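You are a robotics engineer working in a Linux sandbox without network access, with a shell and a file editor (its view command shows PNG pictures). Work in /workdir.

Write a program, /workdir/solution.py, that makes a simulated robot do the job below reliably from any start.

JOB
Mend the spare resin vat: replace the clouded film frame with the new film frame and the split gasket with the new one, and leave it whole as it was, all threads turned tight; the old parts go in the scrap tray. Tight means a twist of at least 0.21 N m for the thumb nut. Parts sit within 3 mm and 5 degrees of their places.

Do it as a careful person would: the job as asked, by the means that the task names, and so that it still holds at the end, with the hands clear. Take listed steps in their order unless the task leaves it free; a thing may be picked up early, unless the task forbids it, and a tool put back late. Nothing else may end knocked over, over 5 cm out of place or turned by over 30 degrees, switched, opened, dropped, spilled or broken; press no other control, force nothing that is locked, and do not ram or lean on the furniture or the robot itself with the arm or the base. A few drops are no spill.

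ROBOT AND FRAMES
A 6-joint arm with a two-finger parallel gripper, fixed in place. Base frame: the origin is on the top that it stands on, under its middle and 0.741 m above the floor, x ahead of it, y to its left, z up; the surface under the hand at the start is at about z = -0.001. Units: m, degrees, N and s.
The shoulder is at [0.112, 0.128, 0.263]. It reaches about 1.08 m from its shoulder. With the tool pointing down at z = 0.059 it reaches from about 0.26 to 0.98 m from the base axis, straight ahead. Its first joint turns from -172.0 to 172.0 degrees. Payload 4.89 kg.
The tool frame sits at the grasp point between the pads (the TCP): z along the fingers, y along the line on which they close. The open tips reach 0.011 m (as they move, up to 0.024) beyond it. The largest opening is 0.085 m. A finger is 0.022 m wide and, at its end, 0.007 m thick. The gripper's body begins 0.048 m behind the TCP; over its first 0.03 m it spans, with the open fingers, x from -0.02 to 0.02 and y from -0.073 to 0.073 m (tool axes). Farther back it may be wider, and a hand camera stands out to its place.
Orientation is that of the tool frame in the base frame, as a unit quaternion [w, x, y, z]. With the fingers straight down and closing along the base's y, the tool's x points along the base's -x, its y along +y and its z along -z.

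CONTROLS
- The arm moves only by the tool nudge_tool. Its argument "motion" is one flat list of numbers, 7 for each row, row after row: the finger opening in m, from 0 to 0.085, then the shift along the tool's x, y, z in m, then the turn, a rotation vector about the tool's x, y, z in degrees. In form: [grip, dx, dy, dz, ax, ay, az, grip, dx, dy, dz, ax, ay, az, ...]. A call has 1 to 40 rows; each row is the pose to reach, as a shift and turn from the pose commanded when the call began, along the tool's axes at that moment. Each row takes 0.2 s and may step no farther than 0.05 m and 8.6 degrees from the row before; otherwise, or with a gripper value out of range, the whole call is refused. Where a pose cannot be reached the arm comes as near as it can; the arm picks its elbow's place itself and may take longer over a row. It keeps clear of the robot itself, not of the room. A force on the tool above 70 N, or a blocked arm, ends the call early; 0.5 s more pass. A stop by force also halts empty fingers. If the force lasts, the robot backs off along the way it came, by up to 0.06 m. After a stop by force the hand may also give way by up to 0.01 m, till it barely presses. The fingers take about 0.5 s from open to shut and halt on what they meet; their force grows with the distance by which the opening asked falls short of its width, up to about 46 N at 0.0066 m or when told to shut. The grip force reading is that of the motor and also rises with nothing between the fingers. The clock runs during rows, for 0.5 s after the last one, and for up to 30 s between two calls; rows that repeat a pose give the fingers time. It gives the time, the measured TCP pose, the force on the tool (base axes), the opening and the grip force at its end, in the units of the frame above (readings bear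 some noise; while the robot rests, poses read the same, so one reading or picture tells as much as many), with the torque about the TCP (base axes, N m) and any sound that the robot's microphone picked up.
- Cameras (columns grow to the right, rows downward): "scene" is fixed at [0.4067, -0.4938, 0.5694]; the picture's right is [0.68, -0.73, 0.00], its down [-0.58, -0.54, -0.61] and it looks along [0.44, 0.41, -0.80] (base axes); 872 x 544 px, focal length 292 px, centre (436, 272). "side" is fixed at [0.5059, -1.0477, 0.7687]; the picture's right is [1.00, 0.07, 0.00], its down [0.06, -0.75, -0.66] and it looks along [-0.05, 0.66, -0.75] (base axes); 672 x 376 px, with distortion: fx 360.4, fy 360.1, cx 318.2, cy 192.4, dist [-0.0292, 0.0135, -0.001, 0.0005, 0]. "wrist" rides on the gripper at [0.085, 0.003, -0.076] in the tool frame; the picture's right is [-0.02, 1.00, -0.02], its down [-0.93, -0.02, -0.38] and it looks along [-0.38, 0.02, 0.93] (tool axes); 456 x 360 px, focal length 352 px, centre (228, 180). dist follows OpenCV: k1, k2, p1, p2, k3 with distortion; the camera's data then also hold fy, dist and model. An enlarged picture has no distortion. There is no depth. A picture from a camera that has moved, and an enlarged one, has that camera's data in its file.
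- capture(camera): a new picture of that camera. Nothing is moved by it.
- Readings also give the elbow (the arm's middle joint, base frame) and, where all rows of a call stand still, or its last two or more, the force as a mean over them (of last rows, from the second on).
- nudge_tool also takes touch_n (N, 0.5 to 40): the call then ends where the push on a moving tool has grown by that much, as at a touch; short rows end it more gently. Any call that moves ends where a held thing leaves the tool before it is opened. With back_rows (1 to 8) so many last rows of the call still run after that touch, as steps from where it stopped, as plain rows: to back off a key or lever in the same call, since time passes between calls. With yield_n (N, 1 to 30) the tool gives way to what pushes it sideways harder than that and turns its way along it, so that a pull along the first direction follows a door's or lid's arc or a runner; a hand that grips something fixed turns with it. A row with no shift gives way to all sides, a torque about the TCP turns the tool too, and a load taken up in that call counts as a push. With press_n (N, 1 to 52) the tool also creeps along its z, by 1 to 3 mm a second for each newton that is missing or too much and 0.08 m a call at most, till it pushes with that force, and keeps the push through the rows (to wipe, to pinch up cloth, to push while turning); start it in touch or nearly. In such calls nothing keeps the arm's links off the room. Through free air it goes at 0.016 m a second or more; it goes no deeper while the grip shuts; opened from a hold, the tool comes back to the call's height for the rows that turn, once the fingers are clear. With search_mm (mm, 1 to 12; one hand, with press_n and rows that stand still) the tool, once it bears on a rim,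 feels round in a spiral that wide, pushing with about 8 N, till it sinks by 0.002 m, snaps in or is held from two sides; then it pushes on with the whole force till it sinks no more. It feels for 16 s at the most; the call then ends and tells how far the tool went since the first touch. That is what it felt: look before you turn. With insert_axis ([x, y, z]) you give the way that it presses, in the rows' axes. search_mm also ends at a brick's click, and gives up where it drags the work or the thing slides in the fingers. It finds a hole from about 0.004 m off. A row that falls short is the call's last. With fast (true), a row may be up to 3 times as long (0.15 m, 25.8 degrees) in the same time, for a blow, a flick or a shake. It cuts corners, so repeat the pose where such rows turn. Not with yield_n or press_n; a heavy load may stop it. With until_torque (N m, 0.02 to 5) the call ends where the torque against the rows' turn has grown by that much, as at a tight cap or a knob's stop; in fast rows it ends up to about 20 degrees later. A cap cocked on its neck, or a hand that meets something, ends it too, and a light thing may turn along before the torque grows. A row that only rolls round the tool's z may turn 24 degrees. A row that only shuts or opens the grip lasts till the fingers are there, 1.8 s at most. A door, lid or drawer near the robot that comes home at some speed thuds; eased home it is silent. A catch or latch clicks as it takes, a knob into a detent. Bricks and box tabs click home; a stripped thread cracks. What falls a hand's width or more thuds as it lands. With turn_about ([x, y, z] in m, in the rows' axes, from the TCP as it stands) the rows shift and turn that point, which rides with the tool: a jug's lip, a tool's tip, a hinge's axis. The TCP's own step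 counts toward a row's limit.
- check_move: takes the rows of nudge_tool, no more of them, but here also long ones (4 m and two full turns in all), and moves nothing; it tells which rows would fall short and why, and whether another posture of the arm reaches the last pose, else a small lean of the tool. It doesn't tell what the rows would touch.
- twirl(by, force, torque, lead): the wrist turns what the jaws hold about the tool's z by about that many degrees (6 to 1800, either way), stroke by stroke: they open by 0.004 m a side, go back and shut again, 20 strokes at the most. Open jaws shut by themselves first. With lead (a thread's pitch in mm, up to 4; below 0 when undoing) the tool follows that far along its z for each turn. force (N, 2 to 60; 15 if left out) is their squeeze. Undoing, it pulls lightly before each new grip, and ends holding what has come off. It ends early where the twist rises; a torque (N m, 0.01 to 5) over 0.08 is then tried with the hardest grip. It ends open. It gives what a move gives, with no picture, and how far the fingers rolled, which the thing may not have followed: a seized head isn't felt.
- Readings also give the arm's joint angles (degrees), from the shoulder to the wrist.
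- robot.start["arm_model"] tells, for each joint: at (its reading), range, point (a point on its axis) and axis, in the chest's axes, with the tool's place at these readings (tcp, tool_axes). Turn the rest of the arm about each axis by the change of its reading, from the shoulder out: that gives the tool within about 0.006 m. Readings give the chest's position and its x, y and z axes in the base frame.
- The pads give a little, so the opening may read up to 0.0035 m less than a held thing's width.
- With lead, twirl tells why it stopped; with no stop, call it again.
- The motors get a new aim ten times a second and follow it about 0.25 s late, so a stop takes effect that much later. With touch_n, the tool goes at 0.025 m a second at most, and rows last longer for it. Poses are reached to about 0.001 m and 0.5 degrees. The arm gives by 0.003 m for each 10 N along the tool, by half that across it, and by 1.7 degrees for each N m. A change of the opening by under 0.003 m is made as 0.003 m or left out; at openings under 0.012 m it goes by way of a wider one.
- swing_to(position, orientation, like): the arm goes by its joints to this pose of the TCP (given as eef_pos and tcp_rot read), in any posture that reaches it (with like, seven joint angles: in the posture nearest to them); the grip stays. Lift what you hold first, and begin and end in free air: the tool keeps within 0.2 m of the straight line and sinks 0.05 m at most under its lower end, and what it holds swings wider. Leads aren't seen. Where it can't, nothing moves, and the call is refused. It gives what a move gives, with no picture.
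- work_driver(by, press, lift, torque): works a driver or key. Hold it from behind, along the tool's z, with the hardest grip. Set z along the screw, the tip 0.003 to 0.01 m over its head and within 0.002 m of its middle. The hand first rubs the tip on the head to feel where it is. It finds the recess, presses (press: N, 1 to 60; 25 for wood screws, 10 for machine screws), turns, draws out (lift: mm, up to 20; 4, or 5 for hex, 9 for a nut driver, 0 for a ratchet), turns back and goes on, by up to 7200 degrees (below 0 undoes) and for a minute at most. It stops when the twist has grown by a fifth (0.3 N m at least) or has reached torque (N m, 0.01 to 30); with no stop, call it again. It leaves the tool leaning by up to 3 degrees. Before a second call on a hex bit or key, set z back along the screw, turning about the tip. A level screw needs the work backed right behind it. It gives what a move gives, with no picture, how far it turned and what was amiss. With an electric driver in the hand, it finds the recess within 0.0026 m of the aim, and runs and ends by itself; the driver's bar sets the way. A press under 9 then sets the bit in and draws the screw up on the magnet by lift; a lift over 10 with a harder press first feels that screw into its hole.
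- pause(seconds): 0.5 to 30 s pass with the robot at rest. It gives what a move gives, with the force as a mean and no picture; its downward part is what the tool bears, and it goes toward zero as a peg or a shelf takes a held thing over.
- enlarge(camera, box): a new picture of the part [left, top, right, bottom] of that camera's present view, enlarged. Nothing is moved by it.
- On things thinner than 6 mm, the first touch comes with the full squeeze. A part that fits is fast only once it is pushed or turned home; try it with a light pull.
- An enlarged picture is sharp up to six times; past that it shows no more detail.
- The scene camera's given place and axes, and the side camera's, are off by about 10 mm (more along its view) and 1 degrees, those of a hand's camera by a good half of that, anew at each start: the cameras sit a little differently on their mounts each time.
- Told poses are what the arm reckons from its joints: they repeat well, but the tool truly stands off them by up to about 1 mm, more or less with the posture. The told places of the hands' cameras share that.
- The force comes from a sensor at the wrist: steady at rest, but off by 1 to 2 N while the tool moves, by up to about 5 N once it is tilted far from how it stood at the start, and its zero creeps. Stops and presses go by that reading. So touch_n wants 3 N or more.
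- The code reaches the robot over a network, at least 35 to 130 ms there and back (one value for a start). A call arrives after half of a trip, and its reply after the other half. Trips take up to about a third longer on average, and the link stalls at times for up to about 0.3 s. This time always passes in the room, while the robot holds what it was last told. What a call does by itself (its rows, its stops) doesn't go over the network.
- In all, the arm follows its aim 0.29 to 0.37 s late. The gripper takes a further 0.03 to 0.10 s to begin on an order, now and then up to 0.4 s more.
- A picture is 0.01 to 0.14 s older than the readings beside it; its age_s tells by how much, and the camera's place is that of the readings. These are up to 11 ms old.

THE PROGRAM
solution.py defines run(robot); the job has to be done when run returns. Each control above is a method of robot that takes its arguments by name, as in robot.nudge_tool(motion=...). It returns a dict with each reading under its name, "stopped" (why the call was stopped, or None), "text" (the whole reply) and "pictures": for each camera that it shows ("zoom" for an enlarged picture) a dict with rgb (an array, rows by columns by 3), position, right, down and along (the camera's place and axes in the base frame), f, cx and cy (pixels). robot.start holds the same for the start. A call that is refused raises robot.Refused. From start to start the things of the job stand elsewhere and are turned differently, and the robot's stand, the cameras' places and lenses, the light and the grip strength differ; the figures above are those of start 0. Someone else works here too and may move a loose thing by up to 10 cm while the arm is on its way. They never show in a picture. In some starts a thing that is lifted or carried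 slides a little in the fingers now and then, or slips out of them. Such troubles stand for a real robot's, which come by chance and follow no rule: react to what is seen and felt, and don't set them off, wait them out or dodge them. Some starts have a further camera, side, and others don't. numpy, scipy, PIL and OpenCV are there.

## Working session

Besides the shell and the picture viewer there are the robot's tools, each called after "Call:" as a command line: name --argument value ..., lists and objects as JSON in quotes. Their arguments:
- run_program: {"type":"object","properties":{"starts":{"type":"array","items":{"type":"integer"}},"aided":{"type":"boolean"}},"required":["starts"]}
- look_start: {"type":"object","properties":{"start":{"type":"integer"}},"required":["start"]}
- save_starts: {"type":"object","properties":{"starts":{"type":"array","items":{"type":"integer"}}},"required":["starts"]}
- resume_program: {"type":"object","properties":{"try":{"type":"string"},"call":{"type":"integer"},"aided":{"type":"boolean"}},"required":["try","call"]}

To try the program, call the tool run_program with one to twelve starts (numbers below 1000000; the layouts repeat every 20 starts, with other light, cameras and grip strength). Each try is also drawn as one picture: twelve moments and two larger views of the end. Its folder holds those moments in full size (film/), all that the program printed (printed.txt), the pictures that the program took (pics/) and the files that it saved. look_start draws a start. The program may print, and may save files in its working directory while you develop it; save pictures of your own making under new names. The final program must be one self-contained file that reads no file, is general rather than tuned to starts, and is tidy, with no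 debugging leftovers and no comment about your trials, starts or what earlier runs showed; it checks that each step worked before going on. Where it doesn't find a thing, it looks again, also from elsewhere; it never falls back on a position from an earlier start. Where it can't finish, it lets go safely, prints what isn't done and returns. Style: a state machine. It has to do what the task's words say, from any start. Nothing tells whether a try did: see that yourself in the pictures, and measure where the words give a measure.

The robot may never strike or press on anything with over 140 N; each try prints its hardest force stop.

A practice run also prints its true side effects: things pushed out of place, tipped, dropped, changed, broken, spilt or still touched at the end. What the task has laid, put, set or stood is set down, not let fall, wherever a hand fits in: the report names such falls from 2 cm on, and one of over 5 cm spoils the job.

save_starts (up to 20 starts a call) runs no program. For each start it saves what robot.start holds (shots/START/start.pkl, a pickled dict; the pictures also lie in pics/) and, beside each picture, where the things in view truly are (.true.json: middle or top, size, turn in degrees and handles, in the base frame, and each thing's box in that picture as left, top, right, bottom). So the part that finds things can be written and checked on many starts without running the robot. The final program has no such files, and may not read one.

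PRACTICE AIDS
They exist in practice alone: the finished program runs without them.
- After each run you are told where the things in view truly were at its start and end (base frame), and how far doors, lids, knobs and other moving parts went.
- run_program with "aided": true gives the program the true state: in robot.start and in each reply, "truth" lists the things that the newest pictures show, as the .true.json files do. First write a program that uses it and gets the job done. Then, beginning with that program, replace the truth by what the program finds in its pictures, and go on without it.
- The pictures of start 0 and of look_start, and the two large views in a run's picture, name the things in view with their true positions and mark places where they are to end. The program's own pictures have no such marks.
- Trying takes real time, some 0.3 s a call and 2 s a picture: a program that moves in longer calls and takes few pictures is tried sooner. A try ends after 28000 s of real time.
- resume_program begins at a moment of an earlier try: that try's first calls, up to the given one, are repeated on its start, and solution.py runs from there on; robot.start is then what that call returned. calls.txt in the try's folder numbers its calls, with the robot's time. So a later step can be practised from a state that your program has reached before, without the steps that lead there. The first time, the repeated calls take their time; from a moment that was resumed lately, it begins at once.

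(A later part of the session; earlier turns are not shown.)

```bash
cd /workdir; python3 -c "
import json,os,pickle
for s in [0,20,1,21,3,23,7,27,47,9,29,11,31,51,12,32,15,35,55,36,56]:
    if not os.path.exists(f'shots/{s}'): continue
    d=pickle.load(open(f'shots/{s}/start.pkl','rb'))
    print('==',s,d['eef_pos'],d['pictures']['scene']['position'],list(d['pictures']))
    for t in json.load(open(f'shots/{s}/pics/000_scene.true.json'))['things'][:3]:
        print('  ',t['name'].ljust(20),t.get('centre',t.get('top')),t['size'],t['yaw'],t.get('tilt'),t.get('foot_top_z'))
"
```

```text
== 0 [0.5565, -0.0571, 0.3427] [ 0.4067 -0.4938  0.5694] ['scene', 'wrist', 'side']
   vat carrier          [0.406, -0.241, 0.029] [0.203, 0.116, 0.058] 2.0 1 [-0.001, 0.06]
   new film frame       [0.244, -0.274, 0.011] [0.196, 0.113, 0.02] -25.0 1 [-0.001, 0.023]
   new gasket           [0.307, -0.137, 0.016] [0.196, 0.113, 0.02] -25.0 4 [-0.002, 0.034]
== 20 [0.2655, -0.5576, 0.3055] [ 0.3995 -0.4962  0.5668] ['scene', 'wrist', 'side']
   vat carrier          [0.406, -0.241, 0.029] [0.203, 0.116, 0.058] 2.0 1 [-0.001, 0.06]
   new film frame       [0.244, -0.274, 0.011] [0.196, 0.113, 0.02] -25.0 1 [-0.001, 0.023]
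   new gasket           [0.307, -0.137, 0.016] [0.196, 0.113, 0.02] -25.0 4 [-0.002, 0.034]
== 1 [0.4909, -0.1258, 0.2874] [ 0.2249 -0.4918  0.5698] ['scene', 'wrist', 'side']
   vat carrier          [0.358, -0.32, 0.028] [0.208, 0.119, 0.06] -46.0 0 [-0.002, 0.059]
   new film frame       [0.225, -0.281, 0.008] [0.2, 0.115, 0.021] -34.0 0 [-0.002, 0.018]
   new gasket           [0.309, -0.157, 0.01] [0.2, 0.115, 0.021] -34.0 1 [-0.002, 0.023]
== 21 [0.2378, -0.3689, 0.2977] [ 0.4001 -0.4953  0.5672] ['scene', 'wrist', 'side']
   vat carrier          [0.358, -0.321, 0.028] [0.208, 0.119, 0.06] -46.0 0 [-0.002, 0.059]
   new film frame       [0.225, -0.282, 0.008] [0.2, 0.115, 0.021] -34.0 0 [-0.002, 0.018]
   new gasket           [0.309, -0.157, 0.01] [0.2, 0.115, 0.021] -34.0 1 [-0.002, 0.023]
== 3 [0.3064, 0.3463, 0.2981] [ 0.2192 -0.4876  0.57  ] ['scene', 'wrist', 'side']
   vat carrier          [0.518, 0.028, 0.03] [0.216, 0.123, 0.062] 10.0 0 [-0.002, 0.062]
   new film frame       [0.372, 0.051, 0.009] [0.208, 0.12, 0.022] 3.0 0 [-0.002, 0.019]
   new gasket           [0.363, 0.201, 0.009] [0.208, 0.12, 0.022] 3.0 0 [-0.002, 0.019]
== 23 [0.5349, 0.1554, 0.2762] [ 0.051  -0.6384  0.7288] ['scene', 'wrist', 'side']
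   vat carrier          [0.518, 0.028, 0.03] [0.216, 0.123, 0.062] 10.0 0 [-0.002, 0.062]
   new film frame       [0.372, 0.051, 0.009] [0.208, 0.12, 0.022] 3.0 0 [-0.002, 0.019]
   new gasket           [0.363, 0.201, 0.009] [0.208, 0.12, 0.022] 3.0 0 [-0.002, 0.019]
== 7 [0.4006, -0.4115, 0.2425] [ 0.0555 -0.5022  0.5674] ['scene', 'wrist', 'side']
   vat carrier          [0.344, -0.841, 0.034] [0.205, 0.118, 0.059] 43.0 4 [-0.003, 0.07]
   new film frame       [0.293, -0.821, 0.009] [0.198, 0.114, 0.021] 89.0 1 [-0.002, 0.02]
   new gasket           [0.113, -0.826, 0.008] [0.198, 0.114, 0.021] 90.0 0 [-0.002, 0.018]
== 27 [0.4229, -0.3845, 0.3052] [ 0.0517 -0.6475  0.7264] ['scene', 'wrist', 'side']
   vat carrier          [0.344, -0.841, 0.034] [0.205, 0.118, 0.059] 43.0 4 [-0.003, 0.07]
   new film frame       [0.293, -0.821, 0.009] [0.198, 0.114, 0.021] 89.0 1 [-0.002, 0.02]
   new gasket           [0.113, -0.826, 0.008] [0.198, 0.114, 0.021] 90.0 0 [-0.002, 0.018]
== 47 [0.7447, -0.0262, 0.1554] [ 0.0582 -0.5005  0.5686] ['scene', 'wrist', 'side']
   vat carrier          [0.343, -0.841, 0.034] [0.205, 0.118, 0.059] 43.0 4 [-0.003, 0.07]
   new film frame       [0.292, -0.821, 0.009] [0.198, 0.114, 0.021] 89.0 1 [-0.002, 0.02]
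   new gasket           [0.112, -0.826, 0.008] [0.198, 0.114, 0.021] 90.0 0 [-0.002, 0.018]
== 9 [0.4685, -0.0241, 0.2558] [0.2273 0.4942 0.5638] ['scene', 'wrist', 'side']
   vat carrier          [0.768, 0.007, 0.023] [0.205, 0.118, 0.059] 154.0 0 [-0.008, 0.053]
   new film frame       [0.884, -0.065, 0.003] [0.198, 0.114, 0.021] 162.0 0 [-0.008, 0.013]
   new gasket           [0.856, -0.204, 0.003] [0.198, 0.114, 0.021] 172.0 0 [-0.008, 0.013]
== 29 [0.5335, 0.1693, 0.3242] [0.0505 0.4866 0.5689] ['scene', 'wrist', 'side']
   vat carrier          [0.768, 0.007, 0.023] [0.205, 0.118, 0.059] 154.0 0 [-0.008, 0.053]
   new film frame       [0.884, -0.065, 0.003] [0.198, 0.114, 0.021] 162.0 0 [-0.008, 0.013]
   new gasket           [0.856, -0.204, 0.003] [0.198, 0.114, 0.021] 172.0 0 [-0.008, 0.013]
== 11 [0.6003, 0.1913, 0.2848] [ 0.4073 -0.6396  0.5773] ['scene', 'wrist', 'side']
   vat carrier          [0.324, 0.08, 0.039] [0.218, 0.125, 0.063] -28.0 3 [0.001, 0.078]
   new film frame       [0.312, 0.129, 0.01] [0.21, 0.121, 0.022] 10.0 0 [-0.001, 0.021]
   new gasket           [0.287, 0.276, 0.01] [0.21, 0.121, 0.022] 9.0 0 [-0.001, 0.021]
== 31 [0.5481, 0.0065, 0.3255] [0.2284 0.4938 0.5745] ['scene', 'wrist', 'side']
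   vat carrier          [0.323, 0.08, 0.039] [0.218, 0.125, 0.063] -28.0 3 [0.001, 0.078]
   new film frame       [0.312, 0.129, 0.01] [0.21, 0.121, 0.022] 10.0 0 [-0.001, 0.021]
   new gasket           [0.287, 0.277, 0.01] [0.21, 0.121, 0.022] 9.0 0 [-0.001, 0.021]
== 51 [0.324, 0.3218, 0.2934] [ 0.4048 -0.4874  0.5786] ['scene', 'wrist', 'side']
   vat carrier          [0.323, 0.08, 0.039] [0.218, 0.125, 0.063] -28.0 3 [0.001, 0.078]
   new film frame       [0.312, 0.129, 0.01] [0.21, 0.121, 0.022] 10.0 0 [-0.001, 0.021]
   new gasket           [0.287, 0.277, 0.01] [0.21, 0.121, 0.022] 9.0 0 [-0.001, 0.021]
== 12 [0.1462, 0.4593, 0.3103] [0.3972 0.5008 0.7306] ['scene', 'wrist', 'side']
   vat carrier          [0.183, 0.399, 0.035] [0.214, 0.122, 0.061] 60.0 5 [0.0, 0.071]
   new film frame       [0.129, 0.284, 0.015] [0.206, 0.118, 0.021] 64.0 2 [0.0, 0.03]
   new gasket           [-0.006, 0.352, 0.011] [0.206, 0.118, 0.021] 60.0 0 [0.0, 0.021]
== 32 [0.3712, 0.5091, 0.2994] [0.05   0.6519 0.7304] ['scene', 'wrist', 'side']
   vat carrier          [0.183, 0.399, 0.036] [0.214, 0.122, 0.061] 60.0 5 [0.0, 0.071]
   new film frame       [0.129, 0.284, 0.015] [0.206, 0.118, 0.021] 64.0 2 [0.0, 0.03]
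   new gasket           [-0.006, 0.352, 0.011] [0.206, 0.118, 0.021] 60.0 0 [0.0, 0.021]
== 15 [0.4127, -0.3162, 0.2601] [ 0.0542 -0.4972  0.7311] ['scene', 'wrist', 'side']
   vat carrier          [0.359, -0.758, 0.037] [0.226, 0.129, 0.065] 94.0 4 [-0.004, 0.078]
   new film frame       [0.3, -0.806, 0.008] [0.218, 0.125, 0.023] 99.0 0 [-0.003, 0.019]
   new gasket           [0.152, -0.83, 0.008] [0.218, 0.125, 0.023] 99.0 0 [-0.003, 0.019]
== 35 [0.7523, 0.0185, 0.1554] [ 0.0573 -0.6508  0.5721] ['scene', 'wrist', 'side']
   vat carrier          [0.359, -0.758, 0.037] [0.226, 0.129, 0.065] 94.0 4 [-0.004, 0.078]
   new film frame       [0.3, -0.806, 0.008] [0.218, 0.125, 0.023] 99.0 0 [-0.003, 0.019]
   new gasket           [0.152, -0.83, 0.008] [0.218, 0.125, 0.023] 99.0 0 [-0.003, 0.019]
== 55 [0.4336, -0.2081, 0.344] [ 0.2178 -0.4977  0.7306] ['scene', 'wrist', 'side']
   vat carrier          [0.359, -0.758, 0.037] [0.226, 0.129, 0.065] 94.0 4 [-0.004, 0.078]
   new film frame       [0.3, -0.806, 0.008] [0.218, 0.125, 0.023] 99.0 0 [-0.003, 0.019]
   new gasket           [0.152, -0.83, 0.008] [0.218, 0.125, 0.023] 99.0 0 [-0.003, 0.019]
== 36 [-0.2073, 0.567, 0.3051] [0.395  0.4974 0.7331] ['scene', 'wrist', 'side']
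   vat carrier          [0.11, 0.731, 0.031] [0.225, 0.129, 0.065] -121.0 0 [-0.001, 0.064]
   new film frame       [0.262, 0.953, 0.01] [0.217, 0.125, 0.023] -133.0 0 [-0.001, 0.021]
   new gasket           [0.372, 0.851, 0.01] [0.217, 0.125, 0.023] -133.0 0 [-0.001, 0.021]
== 56 [0.1427, 0.534, 0.3457] [0.3913 0.6554 0.576 ] ['scene', 'wrist', 'side']
   vat carrier          [0.11, 0.731, 0.031] [0.225, 0.129, 0.065] -121.0 0 [-0.001, 0.064]
   new film frame       [0.263, 0.953, 0.01] [0.217, 0.125, 0.023] -133.0 0 [-0.001, 0.021]
   new gasket           [0.372, 0.85, 0.01] [0.217, 0.125, 0.023] -133.0 0 [-0.001, 0.021]
```

```bash
cd /workdir; cat > lib0.py <<'EOF'
import numpy as np, pickle, time
from scipy.spatial.transform import Rotation as Rot
def Rdown(yaw):
    "tool pointing down; yaw = heading of the tool's x (towards the camera), degrees"
    c,s=np.cos(np.radians(yaw)),np.sin(np.radians(yaw))
    return np.array([[c,s,0],[s,-c,0],[0,0,-1.]])
class Arm:
    def __init__(s,robot):
        s.r=robot; s.last=robot.start; s.grip=min(0.085,robot.start['width'])
    @property
    def p(s): return np.array(s.last['eef_pos'])
    @property
    def R(s): return Rot.from_quat(s.last['tcp_rot'],scalar_first=True).as_matrix()
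    def go(s,p=None,R=None,grip=None,step=0.045,hold=0,**kw):
        p0,R0=s.p,s.R
        p=p0 if p is None else np.array(p,float); R=R0 if R is None else R
        if grip is not None: s.grip=grip
        d=R0.T@(p-p0); rv=np.degrees(Rot.from_matrix(R0.T@R).as_rotvec())
        n=int(max(1,np.ceil(np.linalg.norm(d)/step),np.ceil(np.linalg.norm(rv)/8)))
        rows=[]
        for i in list(range(1,n+1))+[n]*hold: rows+=[s.grip,*(d*i/n),*(rv*i/n)]
        s.last=s.r.nudge_tool(motion=[float(x) for x in rows],**kw)
        return s.last
    def show(s,tag=''):
        l=s.last
        print(tag,l['clock'],l['eef_pos'],'F',l['contact_force'],'T',l['wrist_torque'],'w',l['width'],l['grip_force'],l['stopped'])
def thing(r,name,k=0): return [t for t in r['truth'] if t['name']==name][k]
EOF
cat lib0.py > solution.py; cat >> solution.py <<'EOF'
def run(robot):
    a=Arm(robot)
    print(robot.start['truth'])
    T={t['name']:t for t in robot.start['truth']}
    v=T['vat carrier']; c=np.array(v['centre']); yaw=v['yaw']
    def look(pt,yaw,dist,tilt=0,zoom=None):
        R=Rdown(yaw)@Rot.from_euler('y',tilt,degrees=True).as_matrix()
        cam=np.array([0.085,0.003,-0.076]); al=np.array([-0.38,0.02,0.93])
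        p=np.array(pt)-R@(cam+al*dist)
        t=time.time()
        r=a.go(p,R); print(time.time()-t, r['text'], r.keys(), list(r['pictures']))
        if 'wrist' not in r['pictures']: r=robot.capture(camera='wrist')
        if zoom:
            t=time.time()
            z=robot.enlarge(camera='wrist',box=zoom); print(time.time()-t,z['text'],{k:(v if k!='rgb' else v.shape) for k,v in z['pictures']['zoom'].items()})
    look(c,180,0.4,0,[114,90,342,270])
    look(c,yaw+90,0.3,0,[114,90,342,270])
    look(c,yaw+90,0.3,-35,[76,90,380,270])
    z=robot.enlarge(camera='wrist',box=[90,120,230,230])
    z=robot.enlarge(camera='wrist',box=[220,120,360,230])
    look(c,yaw+180,0.3,-20,[114,90,342,270])
    look(T['new film frame']['centre'],25+90,0.3,-20,[76,70,380,290])
    look(T['new gasket']['centre'],25+90,0.3,-20,[76,70,380,290])
    z=robot.enlarge(camera='wrist',box=[0,0,456,360]); print(z['pictures']['zoom']['rgb'].shape)
    L=T.get('leaflet')
    print(L)
    if L:
        look(np.array(L['centre']),L['yaw']-90,0.42,-30,[0,0,456,360])
        for b in ([0,20,228,200],[228,20,456,200],[0,160,228,340],[228,160,456,340]): robot.enlarge(camera='wrist',box=b)
EOF
```

```text
(no output)
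```

Call:
run_program --starts '[10]' --aided true

```text
start 10: the program ran to its end; ended at 16 s after 21 calls; force stops 0; side effects: none; picture: runs/003_start10/film.png
truly, at the start (base frame, m): vat carrier middle [0.589, 0.155, 0.028], turned 39.0 degrees; new film frame middle [0.348, 0.106, 0.008], turned 25.0 degrees; new gasket middle [0.285, 0.242, 0.008], turned 25.0 degrees; vat body middle [0.589, 0.155, 0.03], turned 39.0 degrees; dust cover middle [0.589, 0.155, 0.054], turned 39.0 degrees; thumb nut middle [0.52, 0.099, 0.056], turned 39.0 degrees; thumb nut middle [0.659, 0.211, 0.056], turned -10.0 degrees; clouded film frame middle [0.589, 0.155, 0.019], turned 39.0 degrees; split gasket middle [0.589, 0.155, 0.022], turned 39.0 degrees; scrap tray top [0.841, 0.317, 0.002], turned 11.0 degrees
truly, at the end (base frame, m): vat carrier middle [0.589, 0.155, 0.028], turned 39.0 degrees; new film frame middle [0.348, 0.106, 0.008], turned 25.0 degrees; new gasket middle [0.285, 0.242, 0.008], turned 25.0 degrees; vat body middle [0.589, 0.155, 0.03], turned 39.0 degrees; dust cover middle [0.589, 0.155, 0.054], turned 39.0 degrees; thumb nut middle [0.52, 0.099, 0.056], turned 39.0 degrees; thumb nut middle [0.659, 0.211, 0.056], turned -10.0 degrees; clouded film frame middle [0.589, 0.155, 0.019], turned 39.0 degrees; split gasket middle [0.589, 0.155, 0.022], turned 39.0 degrees; scrap tray top [0.841, 0.317, 0.002], turned 11.0 degrees; leaflet middle [0.52, 0.593, 0.135], turned 15.0 degrees
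 angles', 'elbow', "joints allow a turn about the tool's z of", 'chest position', 'chest axes', 'truth', 'pictures']) []
0.3519022464752197 2.00 times; it has an f, cx and cy of its own {'position': array([0.4449, 0.022 , 0.2568]), 'right': array([-0.6323,  0.7699, -0.0862]), 'down': array([0.5286, 0.51  , 0.6786]), 'along': array([ 0.5665,  0.3834, -0.7294]), 'f': 691.3, 'cx': 228.0, 'cy': 180.0, 'age_s': 0.028, 'rgb': (360, 456, 3)}
1.8404269218444824 clock: 13.6
eef_pos: [0.2989, 0.1898, 0.1884]
tcp_rot: [0.148, 0.529, 0.83, -0.094]
contact_force: [1.0, -0.1, 0.7]
wrist_torque: [0.08, 0.13, -0.04]
width: 0.0853
grip_force: 0.0
joint angles: [28.9, -11.6, 0.0, 143.5, 130.5, 110.2, 94.2]
elbow: [-0.0181, -0.0349, 0.679]
joints allow a turn about the tool's z of: [80.0, -270.0]
chest position: [0.0002, -0.0001, 0.263]
chest axes: [[1.0, 0.0, 0.0], [0.0, 1.0, 0.0], [0.0, 0.0, 1.0]] dict_keys(['stopped', 'text', 'clock', 'eef_pos', 'tcp_rot', 'contact_force', 'wrist_torque', 'width', 'grip_force', 'joint angles', 'elbow', "joints allow a turn about the tool's z of", 'chest position', 'chest axes', 'truth', 'pictures']) []
0.3100273609161377 1.50 times; it has an f, cx and cy of its own {'position': array([0.2535, 0.2784, 0.2354]), 'right': array([ 0.9021,  0.4223, -0.0883]), 'down': array([ 0.364 , -0.6351,  0.6813]), 'along': array([ 0.2316, -0.6467, -0.7267]), 'f': 518.5, 'cx': 228.0, 'cy': 180.0, 'age_s': 0.028, 'rgb': (360, 456, 3)}
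0.8350386619567871 clock: 15.3
eef_pos: [0.2352, 0.3255, 0.1889]
tcp_rot: [0.147, 0.53, 0.83, -0.094]
contact_force: [0.6, -0.5, 0.3]
wrist_torque: [0.1, 0.09, -0.03]
width: 0.0853
grip_force: 0.0
joint angles: [52.4, 1.0, 0.0, 129.7, 121.1, 107.8, 119.0]
elbow: [0.0591, 0.01, 0.6881]
joints allow a turn about the tool's z of: [50.0, -290.0]
chest position: [0.0002, -0.0001, 0.263]
chest axes: [[1.0, 0.0001, 0.0], [-0.0001, 1.0, 0.0], [0.0, 0.0, 1.0]] dict_keys(['stopped', 'text', 'clock', 'eef_pos', 'tcp_rot', 'contact_force', 'wrist_torque', 'width', 'grip_force', 'joint angles', 'elbow', "joints allow a turn about the tool's z of", 'chest position', 'chest axes', 'truth', 'pictures']) []
0.33159899711608887 1.50 times; it has an f, cx and cy of its own {'position': array([0.1901, 0.4146, 0.2364]), 'right': array([ 0.9012,  0.4238, -0.0912]), 'down': array([ 0.3675, -0.6352,  0.6794]), 'along': array([ 0.2301, -0.6458, -0.7281]), 'f': 518.5, 'cx': 228.0, 'cy': 180.0, 'age_s': 0.039, 'rgb': (360, 456, 3)}
(360, 456, 3)
None
```

```bash
cd /workdir; ls runs/003_start10 runs/003_start10/pics; cat runs/003_start10/calls.txt | cut -c1-150; cat > mont.py <<'EOF'
import sys
from PIL import Image, ImageDraw
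import os
def mont(files,out,cols=3,scale=1.0):
    ims=[Image.open(f).convert('RGB') for f in files]
    w=int(max(i.width for i in ims)*scale); h=int(max(i.height for i in ims)*scale)
    rows=(len(ims)+cols-1)//cols
    M=Image.new('RGB',(w*cols,h*rows))
    for k,(i,f) in enumerate(zip(ims,files)):
        i=i.resize((int(i.width*scale),int(i.height*scale)),Image.LANCZOS)
        ImageDraw.Draw(i).text((3,3),os.path.basename(f)[:-4],fill='red',font_size=14)
        M.paste(i,((k%cols)*w,(k//cols)*h))
    M.save(out)
if __name__=='__main__':
    mont(sys.argv[4:],sys.argv[1],int(sys.argv[2]),float(sys.argv[3]))
EOF
python3 mont.py tmp/a.png 3 1.3 runs/003_start10/pics/*zoom.png
```

```text
runs/003_start10:
calls.txt
film
film.png
pics
printed.txt
solution.py

runs/003_start10/pics:
000_scene.json
000_scene.png
000_side.json
000_side.png
000_wrist.json
000_wrist.png
002_wrist.json
002_wrist.png
003_zoom.json
003_zoom.png
005_wrist.json
005_wrist.png
006_zoom.json
006_zoom.png
009_wrist.json
009_wrist.png
010_zoom.json
010_zoom.png
011_zoom.json
011_zoom.png
012_zoom.json
012_zoom.png
014_wrist.json
014_wrist.png
015_zoom.json
015_zoom.png
018_wrist.json
018_wrist.png
019_zoom.json
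019_zoom.png
021_wrist.json
021_wrist.png
022_zoom.json
022_zoom.png
023_zoom.json
023_zoom.png
1 1.9 s nudge_tool
2 2.0 s capture
3 2.1 s enlarge
4 4.2 s nudge_tool
5 4.3 s capture
6 4.4 s enlarge
7 6.2 s nudge_tool
8 6.3 s capture
9 6.4 s enlarge
10 6.5 s enlarge
11 6.6 s enlarge
12 9.7 s nudge_tool
13 9.8 s capture
14 9.9 s enlarge
15 13.6 s nudge_tool
16 13.7 s capture
17 13.8 s enlarge
18 15.3 s nudge_tool
19 15.4 s capture
20 15.6 s enlarge
21 15.7 s enlarge
```

View /workdir/tmp/a.png

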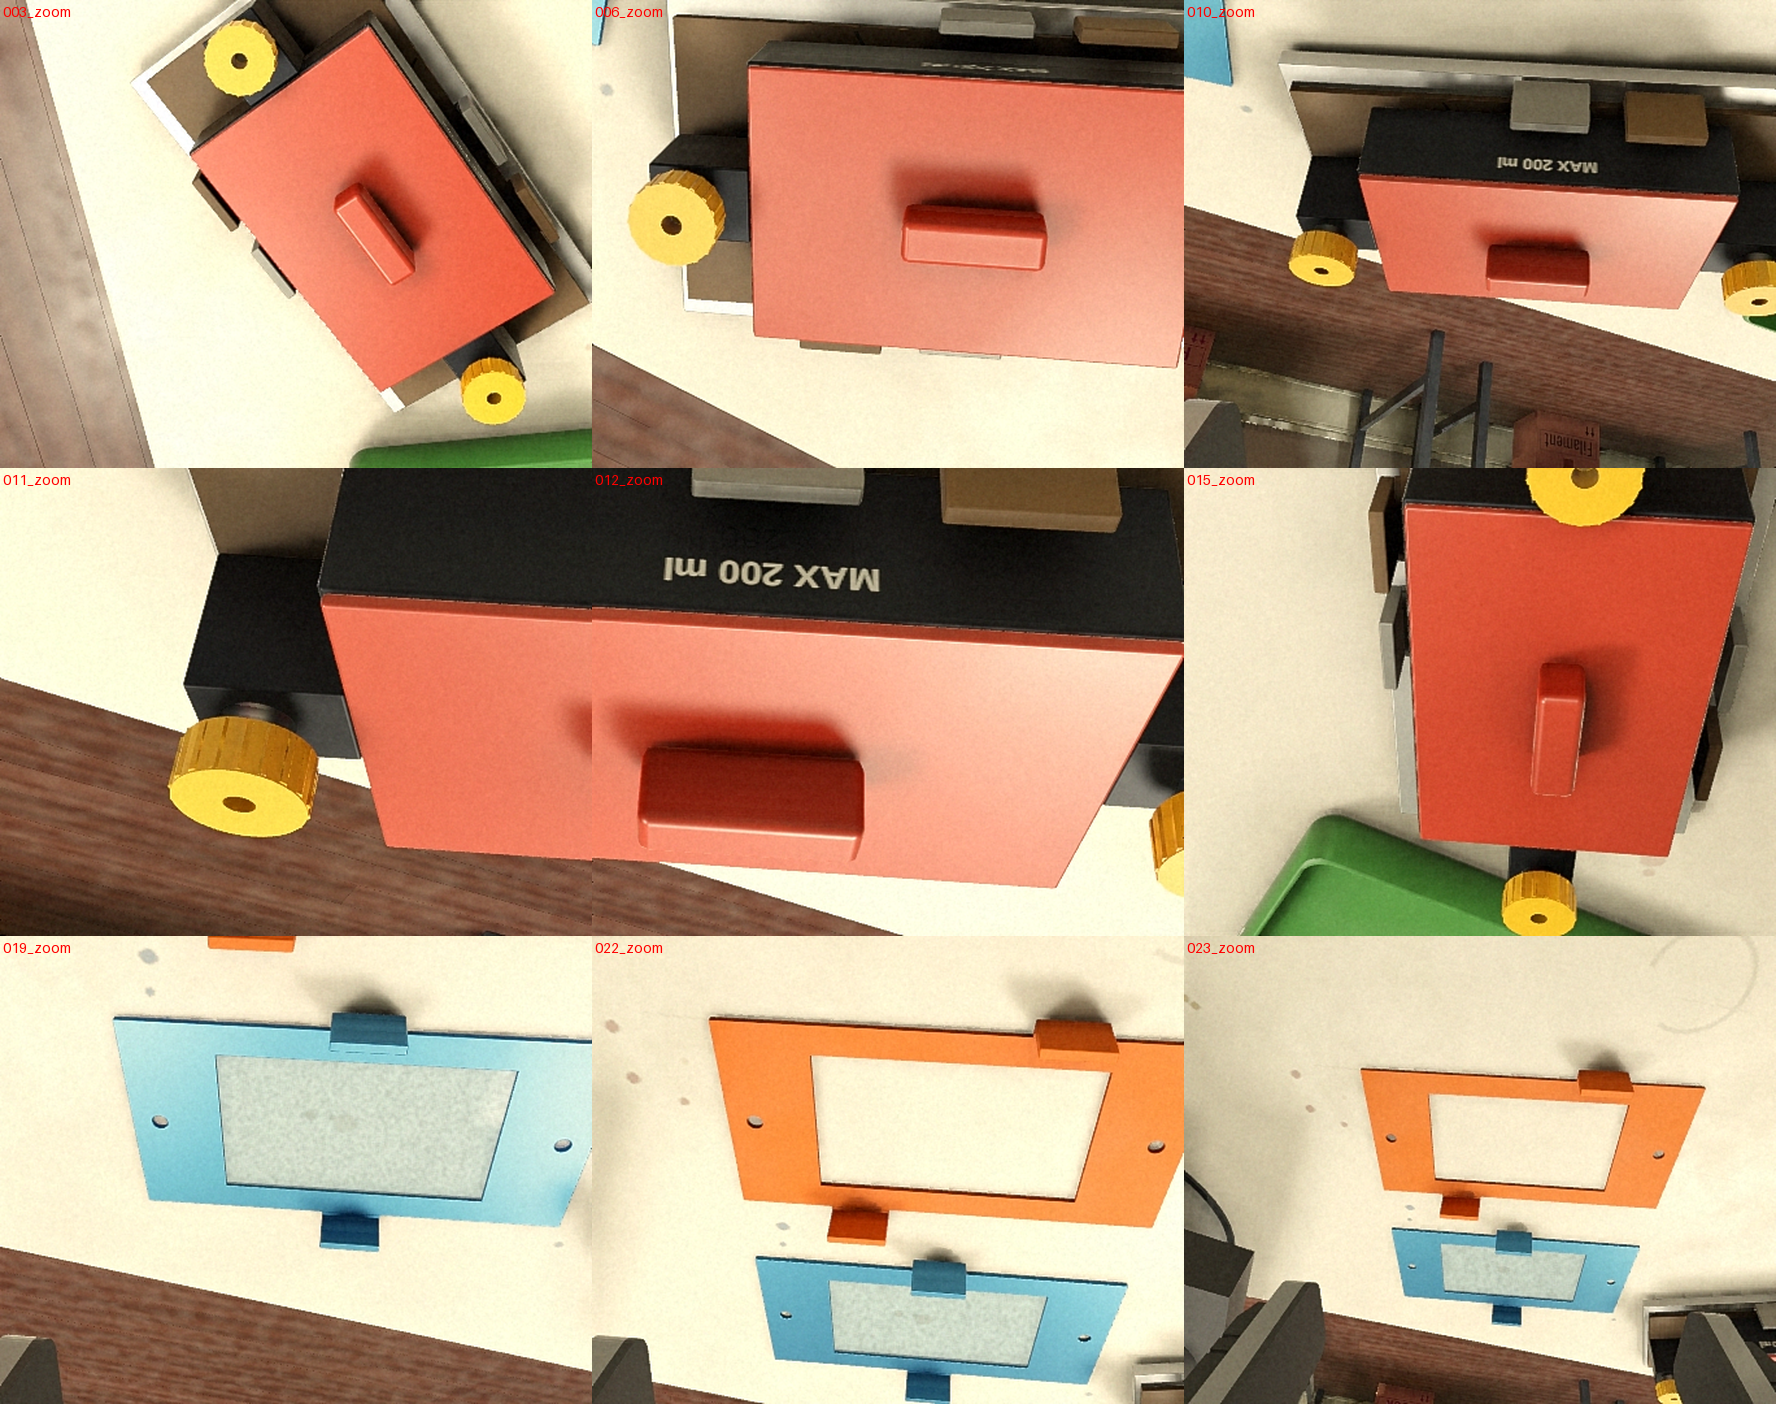

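```bash
cd /workdir; cat lib0.py > solution.py; cat >> solution.py <<'EOF'
def run(robot):
    a=Arm(robot)
    yaw=39+180
    R=Rdown(yaw)
    a.go([0.55,0.32,0.2],R,0.085)
    for w in (0.085,0.06,0.04,0.026,0.012,0.0):
        a.go([0.55,0.32,0.04],R,w,hold=4)
        a.go([0.55,0.32,0.0],R,step=0.002,touch_n=4); a.show(f'touch {w}')
        a.last=robot.pause(seconds=0.5); a.show()
    a.go([0.55,0.32,0.12],R,0.035)
    a.go([0.589,0.155,0.12],R)
    a.go([0.589,0.155,0.078],R,hold=2); a.show('at cover')
    a.go(grip=0.0,hold=3); a.show('gripped')
    a.go([0.589,0.155,0.11],R,step=0.005,hold=3); a.show('lifted')
    robot.capture(camera='wrist')
    a.go([0.50,0.34,0.11],R)
    a.go([0.50,0.34,0.045],R)
    a.go([0.50,0.34,0.025],R,step=0.002,touch_n=4); a.show('down')
    a.go(grip=0.04,hold=2)
    a.go([0.50,0.34,0.13],R)
    a.go([0.52,0.099,0.13],R)
    robot.capture(camera='wrist')
    a.go([0.52,0.099,0.077],R,hold=2); a.show('at nut')
    robot.capture(camera='wrist')
    for k in range(6):
        t=time.time()
        a.last=robot.twirl(by=-360,force=25,lead=-1.0,torque=0.6); print(time.time()-t,a.last['text'].replace('\n',' | '))
        robot.capture(camera='wrist')
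        if a.last['width']<0.028: break
EOF
```

```text
(no output)
```

Call:
run_program --starts '[10]' --aided true

```text
start 10: the program ran to its end; ended at 287 s after 46 calls; force stops 0; side effects: the hand isn't clear of spare vat nut0; picture: runs/004_start10/film.png
truly, at the start (base frame, m): vat carrier middle [0.589, 0.155, 0.028], turned 39.0 degrees; new film frame middle [0.348, 0.106, 0.008], turned 25.0 degrees; new gasket middle [0.285, 0.242, 0.008], turned 25.0 degrees; vat body middle [0.589, 0.155, 0.03], turned 39.0 degrees; dust cover middle [0.589, 0.155, 0.054], turned 39.0 degrees; thumb nut middle [0.52, 0.099, 0.056], turned 39.0 degrees; thumb nut middle [0.659, 0.211, 0.056], turned -10.0 degrees; clouded film frame middle [0.589, 0.155, 0.019], turned 39.0 degrees; split gasket middle [0.589, 0.155, 0.022], turned 39.0 degrees; scrap tray top [0.841, 0.317, 0.002], turned 11.0 degrees
truly, at the end (base frame, m): vat carrier middle [0.588, 0.156, 0.028], turned 38.0 degrees; new film frame middle [0.348, 0.106, 0.008], turned 25.0 degrees; new gasket middle [0.285, 0.242, 0.008], turned 25.0 degrees; vat body middle [0.588, 0.156, 0.03], turned 38.0 degrees; dust cover middle [0.499, 0.339, 0.011], turned 39.0 degrees; thumb nut middle [0.517, 0.101, 0.061], turned 38.0 degrees; thumb nut middle [0.658, 0.21, 0.056], turned -11.0 degrees; clouded film frame middle [0.588, 0.156, 0.019], turned 38.0 degrees; split gasket middle [0.588, 0.156, 0.022], turned 38.0 degrees; scrap tray top [0.841, 0.317, 0.002], turned 11.0 degrees; scrap tray middle [0.841, 0.317, 0.012], turned 11.0 degrees
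0.0], [0.0, 1.0, 0.0], [0.0, 0.0, 1.0]] | fingers rolled: -360.0 | strokes: 4
57.235132694244385 clock: 135.9 | eef_pos: [0.5185, 0.0996, 0.0784] | tcp_rot: [0.001, -0.336, 0.942, -0.008] | contact_force: [0.2, 0.3, 0.5] | mean force: [0.19, 0.37, 0.4] | wrist_torque: [-0.05, 0.03, 0.0] | width: 0.0389 | grip_force: 0.0 | joint angles: [-3.9, 21.2, 0.0, 129.0, 150.6, 90.8, -43.2] | elbow: [0.2141, -0.003, 0.6589] | chest position: [0.0002, -0.0001, 0.263] | chest axes: [[1.0, 0.0, 0.0], [0.0, 1.0, 0.0], [0.0, 0.0, 1.0]] | fingers rolled: -360.0 | strokes: 4
54.88574457168579 clock: 174.4 | eef_pos: [0.518, 0.0998, 0.08] | tcp_rot: [0.002, -0.334, 0.943, -0.006] | contact_force: [0.1, 0.4, 0.2] | mean force: [0.04, 0.26, 0.17] | wrist_torque: [-0.05, 0.04, 0.0] | width: 0.0389 | grip_force: 0.1 | joint angles: [-4.1, 20.8, 0.0, 129.1, 150.3, 90.5, -43.1] | elbow: [0.2108, -0.0039, 0.66] | chest position: [0.0002, -0.0001, 0.263] | chest axes: [[1.0, 0.0, 0.0], [0.0, 1.0, 0.0], [0.0, 0.0, 1.0]] | fingers rolled: -360.0 | strokes: 4
49.6528046131134 clock: 211.2 | eef_pos: [0.5179, 0.1003, 0.0808] | tcp_rot: [0.004, -0.331, 0.943, -0.01] | contact_force: [-0.1, 0.0, 0.8] | mean force: [0.02, -0.14, 0.57] | wrist_torque: [0.0, 0.0, 0.01] | width: 0.0389 | grip_force: 0.0 | joint angles: [-3.9, 20.7, 0.0, 129.3, 150.9, 90.8, -42.6] | elbow: [0.21, -0.0032, 0.6611] | chest position: [0.0002, -0.0001, 0.263] | chest axes: [[1.0, 0.0, 0.0], [0.0, 1.0, 0.0], [0.0, 0.0, 1.0]] | fingers rolled: -360.0 | strokes: 4
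51.34626317024231 clock: 248.5 | eef_pos: [0.5172, 0.1004, 0.0816] | tcp_rot: [0.006, -0.331, 0.944, -0.012] | contact_force: [0.2, 0.2, 0.5] | mean force: [0.29, 0.1, 0.49] | wrist_torque: [-0.03, 0.05, 0.0] | width: 0.0389 | grip_force: 0.0 | joint angles: [-3.7, 20.5, 0.0, 129.5, 151.3, 91.1, -42.3] | elbow: [0.2089, -0.0031, 0.6609] | chest position: [0.0002, -0.0001, 0.263] | chest axes: [[1.0, 0.0, 0.0], [0.0, 1.0, 0.0], [0.0, 0.0, 1.0]] | fingers rolled: -360.0 | strokes: 4
53.794302225112915 clock: 286.8 | eef_pos: [0.5172, 0.1008, 0.0821] | tcp_rot: [0.007, -0.328, 0.945, -0.006] | contact_force: [0.1, -0.2, 0.3] | mean force: [-0.01, 0.01, 0.4] | wrist_torque: [0.01, 0.03, 0.0] | width: 0.0389 | grip_force: 0.1 | joint angles: [-4.0, 20.4, 0.0, 129.5, 150.8, 90.3, -42.4] | elbow: [0.208, -0.003, 0.661] | chest position: [0.0002, -0.0001, 0.263] | chest axes: [[1.0, 0.0, 0.0], [0.0, 1.0, 0.0], [0.0, 0.0, 1.0]] | fingers rolled: -360.0 | strokes: 4
```

```bash
cd /workdir; cut -c1-260 runs/004_start10/printed.txt | head -22; python3 mont.py tmp/a.png 3 1 $(ls runs/004_start10/pics/*wrist.png | sed -n '2,5p;9,10p')
```

```text
touch 0.085 9.2 [0.5501, 0.3199, 0.0087] F [0.3, 0.1, 1.0] T [-0.05, 0.04, 0.02] w 0.0853 0.4 stopped in row 19: the force on the tool changed by as much as was asked; the commanded pose now lies on the row's line, as far along as the tool got
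 10.3 [0.55, 0.32, 0.0087] F [0.2, 0.1, 0.7] T [-0.04, 0.04, 0.02] w 0.0853 0.1 None
touch 0.06 15.4 [0.5504, 0.32, 0.0165] F [0.4, -0.1, 1.3] T [0.02, 0.09, 0.02] w 0.0605 0.2 stopped in row 14: the force on the tool changed by as much as was asked; the commanded pose now lies on the row's line, as far along as the tool got
 16.5 [0.5503, 0.32, 0.0165] F [0.0, 0.0, 0.8] T [0.0, 0.04, 0.01] w 0.0605 0.5 None
touch 0.04 21.4 [0.5507, 0.3197, 0.0201] F [0.0, 0.5, 0.6] T [-0.05, 0.02, 0.01] w 0.0403 0.0 stopped in row 12: the force on the tool changed by as much as was asked; the commanded pose now lies on the row's line, as far along as the tool got
 22.5 [0.5507, 0.3195, 0.0201] F [-0.3, 0.4, 0.4] T [-0.06, -0.05, 0.01] w 0.0403 0.2 None
touch 0.026 27.1 [0.5497, 0.3206, 0.0213] F [0.5, 0.2, 0.8] T [-0.01, 0.07, 0.02] w 0.0263 0.1 stopped in row 11: the force on the tool changed by as much as was asked; the commanded pose now lies on the row's line, as far along as the tool got
 28.2 [0.5497, 0.3206, 0.0213] F [0.4, 0.0, 0.8] T [0.01, 0.04, 0.02] w 0.0263 0.0 None
touch 0.012 32.9 [0.5503, 0.3201, 0.0222] F [-0.1, 0.1, 0.9] T [-0.02, 0.0, 0.02] w 0.0122 0.1 stopped in row 12: the force on the tool changed by as much as was asked; the commanded pose now lies on the row's line, as far along as the tool got
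 34.0 [0.5503, 0.3201, 0.0222] F [-0.1, 0.0, 0.7] T [0.01, 0.0, 0.01] w 0.0122 0.0 None
touch 0.0 38.6 [0.5501, 0.32, 0.0216] F [-0.2, 0.0, 0.9] T [-0.01, -0.03, 0.02] w 0.0 31.4 stopped in row 11: the force on the tool changed by as much as was asked; the commanded pose now lies on the row's line, as far along as the tool got
 39.8 [0.55, 0.32, 0.0216] F [0.1, 0.4, 0.6] T [-0.05, -0.01, 0.02] w 0.0 31.9 None
at cover 44.0 [0.5893, 0.1556, 0.0776] F [0.1, 0.1, 0.3] T [0.0, 0.04, 0.02] w 0.0349 0.1 None
gripped 45.7 [0.5893, 0.1556, 0.0778] F [-0.3, 0.4, 2.0] T [-0.15, 0.12, -0.02] w 0.0137 43.8 None
lifted 48.5 [0.589, 0.1548, 0.1098] F [-0.1, 0.3, -0.9] T [-0.04, 0.0, -0.02] w 0.0137 44.0 None
down 53.9 [0.5, 0.3399, 0.0347] F [0.1, -0.1, 0.4] T [0.01, 0.03, 0.02] w 0.0133 44.1 stopped in row 8: the force on the tool changed by as much as was asked; the commanded pose now lies on the row's line, as far along as the tool got
at nut 60.4 [0.5195, 0.0994, 0.077] F [0.0, 0.1, 0.6] T [-0.01, 0.01, 0.01] w 0.0403 0.0 None
55.423094749450684 clock: 97.6 | eef_pos: [0.5185, 0.0991, 0.0779] | tcp_rot: [0.001, -0.335, 0.942, -0.01] | contact_force: [0.1, 0.0, 0.2] | mean force: [0.27, 0.1, 0.32] | wrist_torque: [-0.01, 0.01, 0.03] | width: 0.0389 | grip_force: 0.1 | joint angles: [
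57.235132694244385 clock: 135.9 | eef_pos: [0.5185, 0.0996, 0.0784] | tcp_rot: [0.001, -0.336, 0.942, -0.008] | contact_force: [0.2, 0.3, 0.5] | mean force: [0.19, 0.37, 0.4] | wrist_torque: [-0.05, 0.03, 0.0] | width: 0.0389 | grip_force: 0.0 | joint angles: 
54.88574457168579 clock: 174.4 | eef_pos: [0.518, 0.0998, 0.08] | tcp_rot: [0.002, -0.334, 0.943, -0.006] | contact_force: [0.1, 0.4, 0.2] | mean force: [0.04, 0.26, 0.17] | wrist_torque: [-0.05, 0.04, 0.0] | width: 0.0389 | grip_force: 0.1 | joint angles: [-4
49.6528046131134 clock: 211.2 | eef_pos: [0.5179, 0.1003, 0.0808] | tcp_rot: [0.004, -0.331, 0.943, -0.01] | contact_force: [-0.1, 0.0, 0.8] | mean force: [0.02, -0.14, 0.57] | wrist_torque: [0.0, 0.0, 0.01] | width: 0.0389 | grip_force: 0.0 | joint angles: [-
51.34626317024231 clock: 248.5 | eef_pos: [0.5172, 0.1004, 0.0816] | tcp_rot: [0.006, -0.331, 0.944, -0.012] | contact_force: [0.2, 0.2, 0.5] | mean force: [0.29, 0.1, 0.49] | wrist_torque: [-0.03, 0.05, 0.0] | width: 0.0389 | grip_force: 0.0 | joint angles: [
```

View /workdir/tmp/a.png

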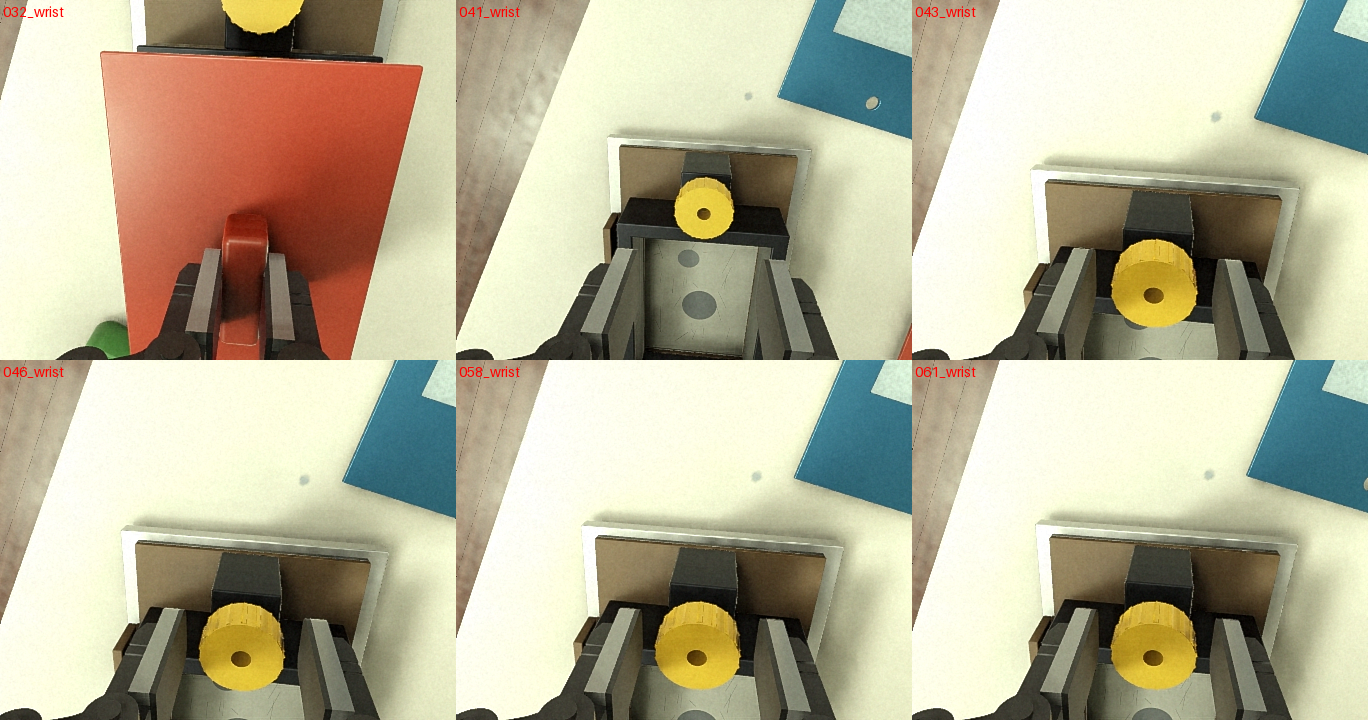

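```bash
cd /workdir; cat >> lib0.py <<'EOF'
def rows(a,rs,**kw):
    a.last=a.r.nudge_tool(motion=[float(x) for r in rs for x in r],**kw); a.grip=rs[-1][0]; return a.last
def roll(a,deg,grip,dz=0,step=24,hold=0,pre=0,**kw):
    n=int(max(1,np.ceil(abs(deg)/step)))
    return rows(a,[[grip,0,0,dz*i/n,0,0,deg*i/n] for i in [0]*pre+list(range(1,n+1))+[n]*hold],**kw)
def j6(a): return a.last['joint angles'][6]
def mf(a): return a.last.get('mean force')
EOF
cat lib0.py > solution.py; cat >> solution.py <<'EOF'
def run(robot):
    a=Arm(robot)
    yaw=39+180
    R=Rdown(yaw)
    a.go([0.589,0.155,0.12],R,0.035)
    a.go([0.589,0.155,0.078],R); a.show('at cover')
    a.go(grip=0.0); a.show('gripped')
    a.go([0.589,0.155,0.11],R,step=0.01,hold=3); a.show('lifted'); print(mf(a))
    a.go([0.50,0.34,0.11],R)
    a.go([0.50,0.34,0.04],R)
    a.go([0.50,0.34,0.025],R,step=0.002,touch_n=4); a.show('down')
    a.go(grip=0.04)
    a.go([0.50,0.34,0.13],R)
    a.go([0.52,0.099,0.13],R)
    a.go([0.52,0.099,0.077],R,hold=3); a.show('at nut'); print(mf(a))
    roll(a,168-j6(a),0.036); a.show(f'j6 {j6(a)}')
    rows(a,[[0.0,0,0,0,0,0,0]]); a.show('closed')
    for k in range(4):
        roll(a,-6,0.0,step=2); a.show(f'small {j6(a)}')
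    for k in range(16):
        t=time.time()
        d=-168-j6(a)
        try: roll(a,d,0.0,dz=d/360*0.0009,hold=2)
        except robot.Refused as e:
            print('refused',e); roll(a,d,0.0,hold=2)
        a.show(f'{k} turned {j6(a)} {mf(a)}')
        rows(a,[[0,0,0,-0.002,0,0,0]]*4); a.show(f'  pulled {mf(a)}')
        f=mf(a)[2]
        r=robot.capture(camera='wrist'); print([(t['name'],t['centre'],t['yaw'],t['tilt']) for t in r['truth'] if t['name'] in('thumb nut','vat carrier')])
        if f>-0.6: break
        rows(a,[[0,0,0,0.002,0,0,0]]); 
        roll(a,168-j6(a),0.036,pre=1); a.show('  back')
        rows(a,[[0.0,0,0,0,0,0,0]]); a.show(f'  closed {time.time()-t}')
    rows(a,[[0,0,0,-0.002*i,0,0,0] for i in range(1,11)]); a.show('up')
    r=robot.capture(camera='wrist'); print([(t['name'],t['centre'],t['yaw'],t['tilt']) for t in r['truth'] if t['name'] in('thumb nut','vat carrier')])
    robot.enlarge(camera='scene',box=[350,270,470,345])
EOF
```

```text
(no output)
```

Call:
run_program --starts '[10]' --aided true

```text
start 10: the program ran to its end; ended at 119 s after 65 calls; force stops 0; side effects: spare vat nut0 is still touched; picture: runs/005_start10/film.png
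truly, at the start (base frame, m): vat carrier middle [0.589, 0.155, 0.028], turned 39.0 degrees; new film frame middle [0.348, 0.106, 0.008], turned 25.0 degrees; new gasket middle [0.285, 0.242, 0.008], turned 25.0 degrees; vat body middle [0.589, 0.155, 0.03], turned 39.0 degrees; dust cover middle [0.589, 0.155, 0.054], turned 39.0 degrees; thumb nut middle [0.52, 0.099, 0.056], turned 39.0 degrees; thumb nut middle [0.659, 0.211, 0.056], turned -10.0 degrees; clouded film frame middle [0.589, 0.155, 0.019], turned 39.0 degrees; split gasket middle [0.589, 0.155, 0.022], turned 39.0 degrees; scrap tray top [0.841, 0.317, 0.002], turned 11.0 degrees
truly, at the end (base frame, m): vat carrier middle [0.589, 0.155, 0.028], turned 39.0 degrees; new film frame middle [0.348, 0.106, 0.008], turned 25.0 degrees; new gasket middle [0.285, 0.242, 0.008], turned 25.0 degrees; vat body middle [0.589, 0.155, 0.03], turned 39.0 degrees; dust cover middle [0.501, 0.341, 0.011], turned 39.0 degrees; thumb nut middle [0.519, 0.1, 0.084], turned -153.0 degrees; thumb nut middle [0.659, 0.211, 0.056], turned -10.0 degrees; clouded film frame middle [0.589, 0.155, 0.019], turned 39.0 degrees; split gasket middle [0.589, 0.155, 0.022], turned 39.0 degrees; scrap tray top [0.841, 0.317, 0.002], turned 11.0 degrees; scrap tray middle [0.841, 0.317, 0.012], turned 11.0 degrees
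0997, 0.0804] F [0.2, -0.3, 0.2] T [0.02, 0.04, -0.02] w 0.0245 43.9 None
4 turned -168.2 [0.41, 0.18, 0.3] 78.5 [0.52, 0.0989, 0.081] F [0.2, 0.9, 0.3] T [-0.05, -0.01, 0.01] w 0.0241 43.8 None
  pulled [1.01, 0.51, -5.62] 80.0 [0.52, 0.0989, 0.0811] F [0.4, 0.7, -6.2] T [-0.08, -0.03, 0.02] w 0.0241 44.2 None
[('vat carrier', [0.589, 0.155, 0.028], 39.0, 0), ('thumb nut', [0.519, 0.1, 0.06], -84.0, 0), ('thumb nut', [0.659, 0.211, 0.056], -10.0, 0)]
  back 85.2 [0.52, 0.0994, 0.0809] F [0.1, 0.2, 0.8] T [-0.04, 0.03, -0.01] w 0.036 0.0 None
  closed 18.51513171195984 86.3 [0.52, 0.0994, 0.081] F [0.3, 0.0, 0.9] T [-0.02, 0.05, 0.0] w 0.0259 44.2 None
5 turned -168.0 [0.44, -0.21, 0.39] 90.5 [0.52, 0.0992, 0.0822] F [-0.1, 0.4, 0.4] T [0.03, -0.04, -0.01] w 0.0259 43.5 None
  pulled [0.97, -0.06, -5.57] 92.0 [0.52, 0.0992, 0.0822] F [0.7, -0.1, -6.2] T [0.04, 0.01, 0.02] w 0.0259 43.9 None
[('vat carrier', [0.589, 0.155, 0.028], 39.0, 0), ('thumb nut', [0.519, 0.1, 0.061], -109.0, 0), ('thumb nut', [0.659, 0.211, 0.056], -10.0, 0)]
  back 97.0 [0.5201, 0.099, 0.0821] F [-0.2, -0.1, 0.4] T [0.01, -0.01, -0.01] w 0.0356 0.0 None
  closed 17.655608654022217 98.1 [0.5199, 0.0996, 0.0821] F [-0.4, -0.2, 0.6] T [0.04, 0.04, -0.02] w 0.0245 44.2 None
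6 turned -168.3 [0.32, -0.2, 0.18] 102.1 [0.5199, 0.0993, 0.0827] F [0.2, 0.6, 0.3] T [-0.01, 0.01, -0.01] w 0.0245 44.0 None
  pulled [0.99, 0.11, -5.65] 103.6 [0.5199, 0.0993, 0.0827] F [0.7, 0.1, -6.0] T [0.02, 0.01, 0.0] w 0.0245 43.7 None
[('vat carrier', [0.589, 0.155, 0.028], 39.0, 0), ('thumb nut', [0.519, 0.099, 0.062], -130.0, 0), ('thumb nut', [0.659, 0.211, 0.056], -10.0, 0)]
  back 108.8 [0.5201, 0.0997, 0.0825] F [-0.3, 0.0, 0.0] T [-0.02, -0.02, -0.02] w 0.036 0.1 None
  closed 18.500901699066162 109.9 [0.52, 0.0996, 0.0826] F [0.0, 0.2, 0.7] T [-0.01, -0.01, -0.01] w 0.0259 43.9 None
7 turned -168.2 [0.11, -0.05, 0.28] 114.0 [0.5198, 0.0994, 0.0836] F [0.1, 0.0, 0.1] T [-0.02, 0.04, 0.01] w 0.0259 43.5 None
  pulled [-0.07, 0.22, -0.08] 115.6 [0.52, 0.0992, 0.0856] F [0.0, 0.1, -0.3] T [0.0, 0.02, -0.02] w 0.0259 43.5 None
[('vat carrier', [0.589, 0.155, 0.028], 39.0, 0), ('thumb nut', [0.519, 0.1, 0.065], -153.0, 0), ('thumb nut', [0.659, 0.211, 0.056], -10.0, 0)]
up 118.5 [0.5203, 0.0991, 0.1054] F [0.1, 0.3, -0.4] T [-0.05, 0.02, 0.01] w 0.0259 44.0 None
[('vat carrier', [0.589, 0.155, 0.028], 39.0, 0), ('thumb nut', [0.519, 0.1, 0.084], -153.0, 0), ('thumb nut', [0.659, 0.211, 0.056], -10.0, 0)]
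```

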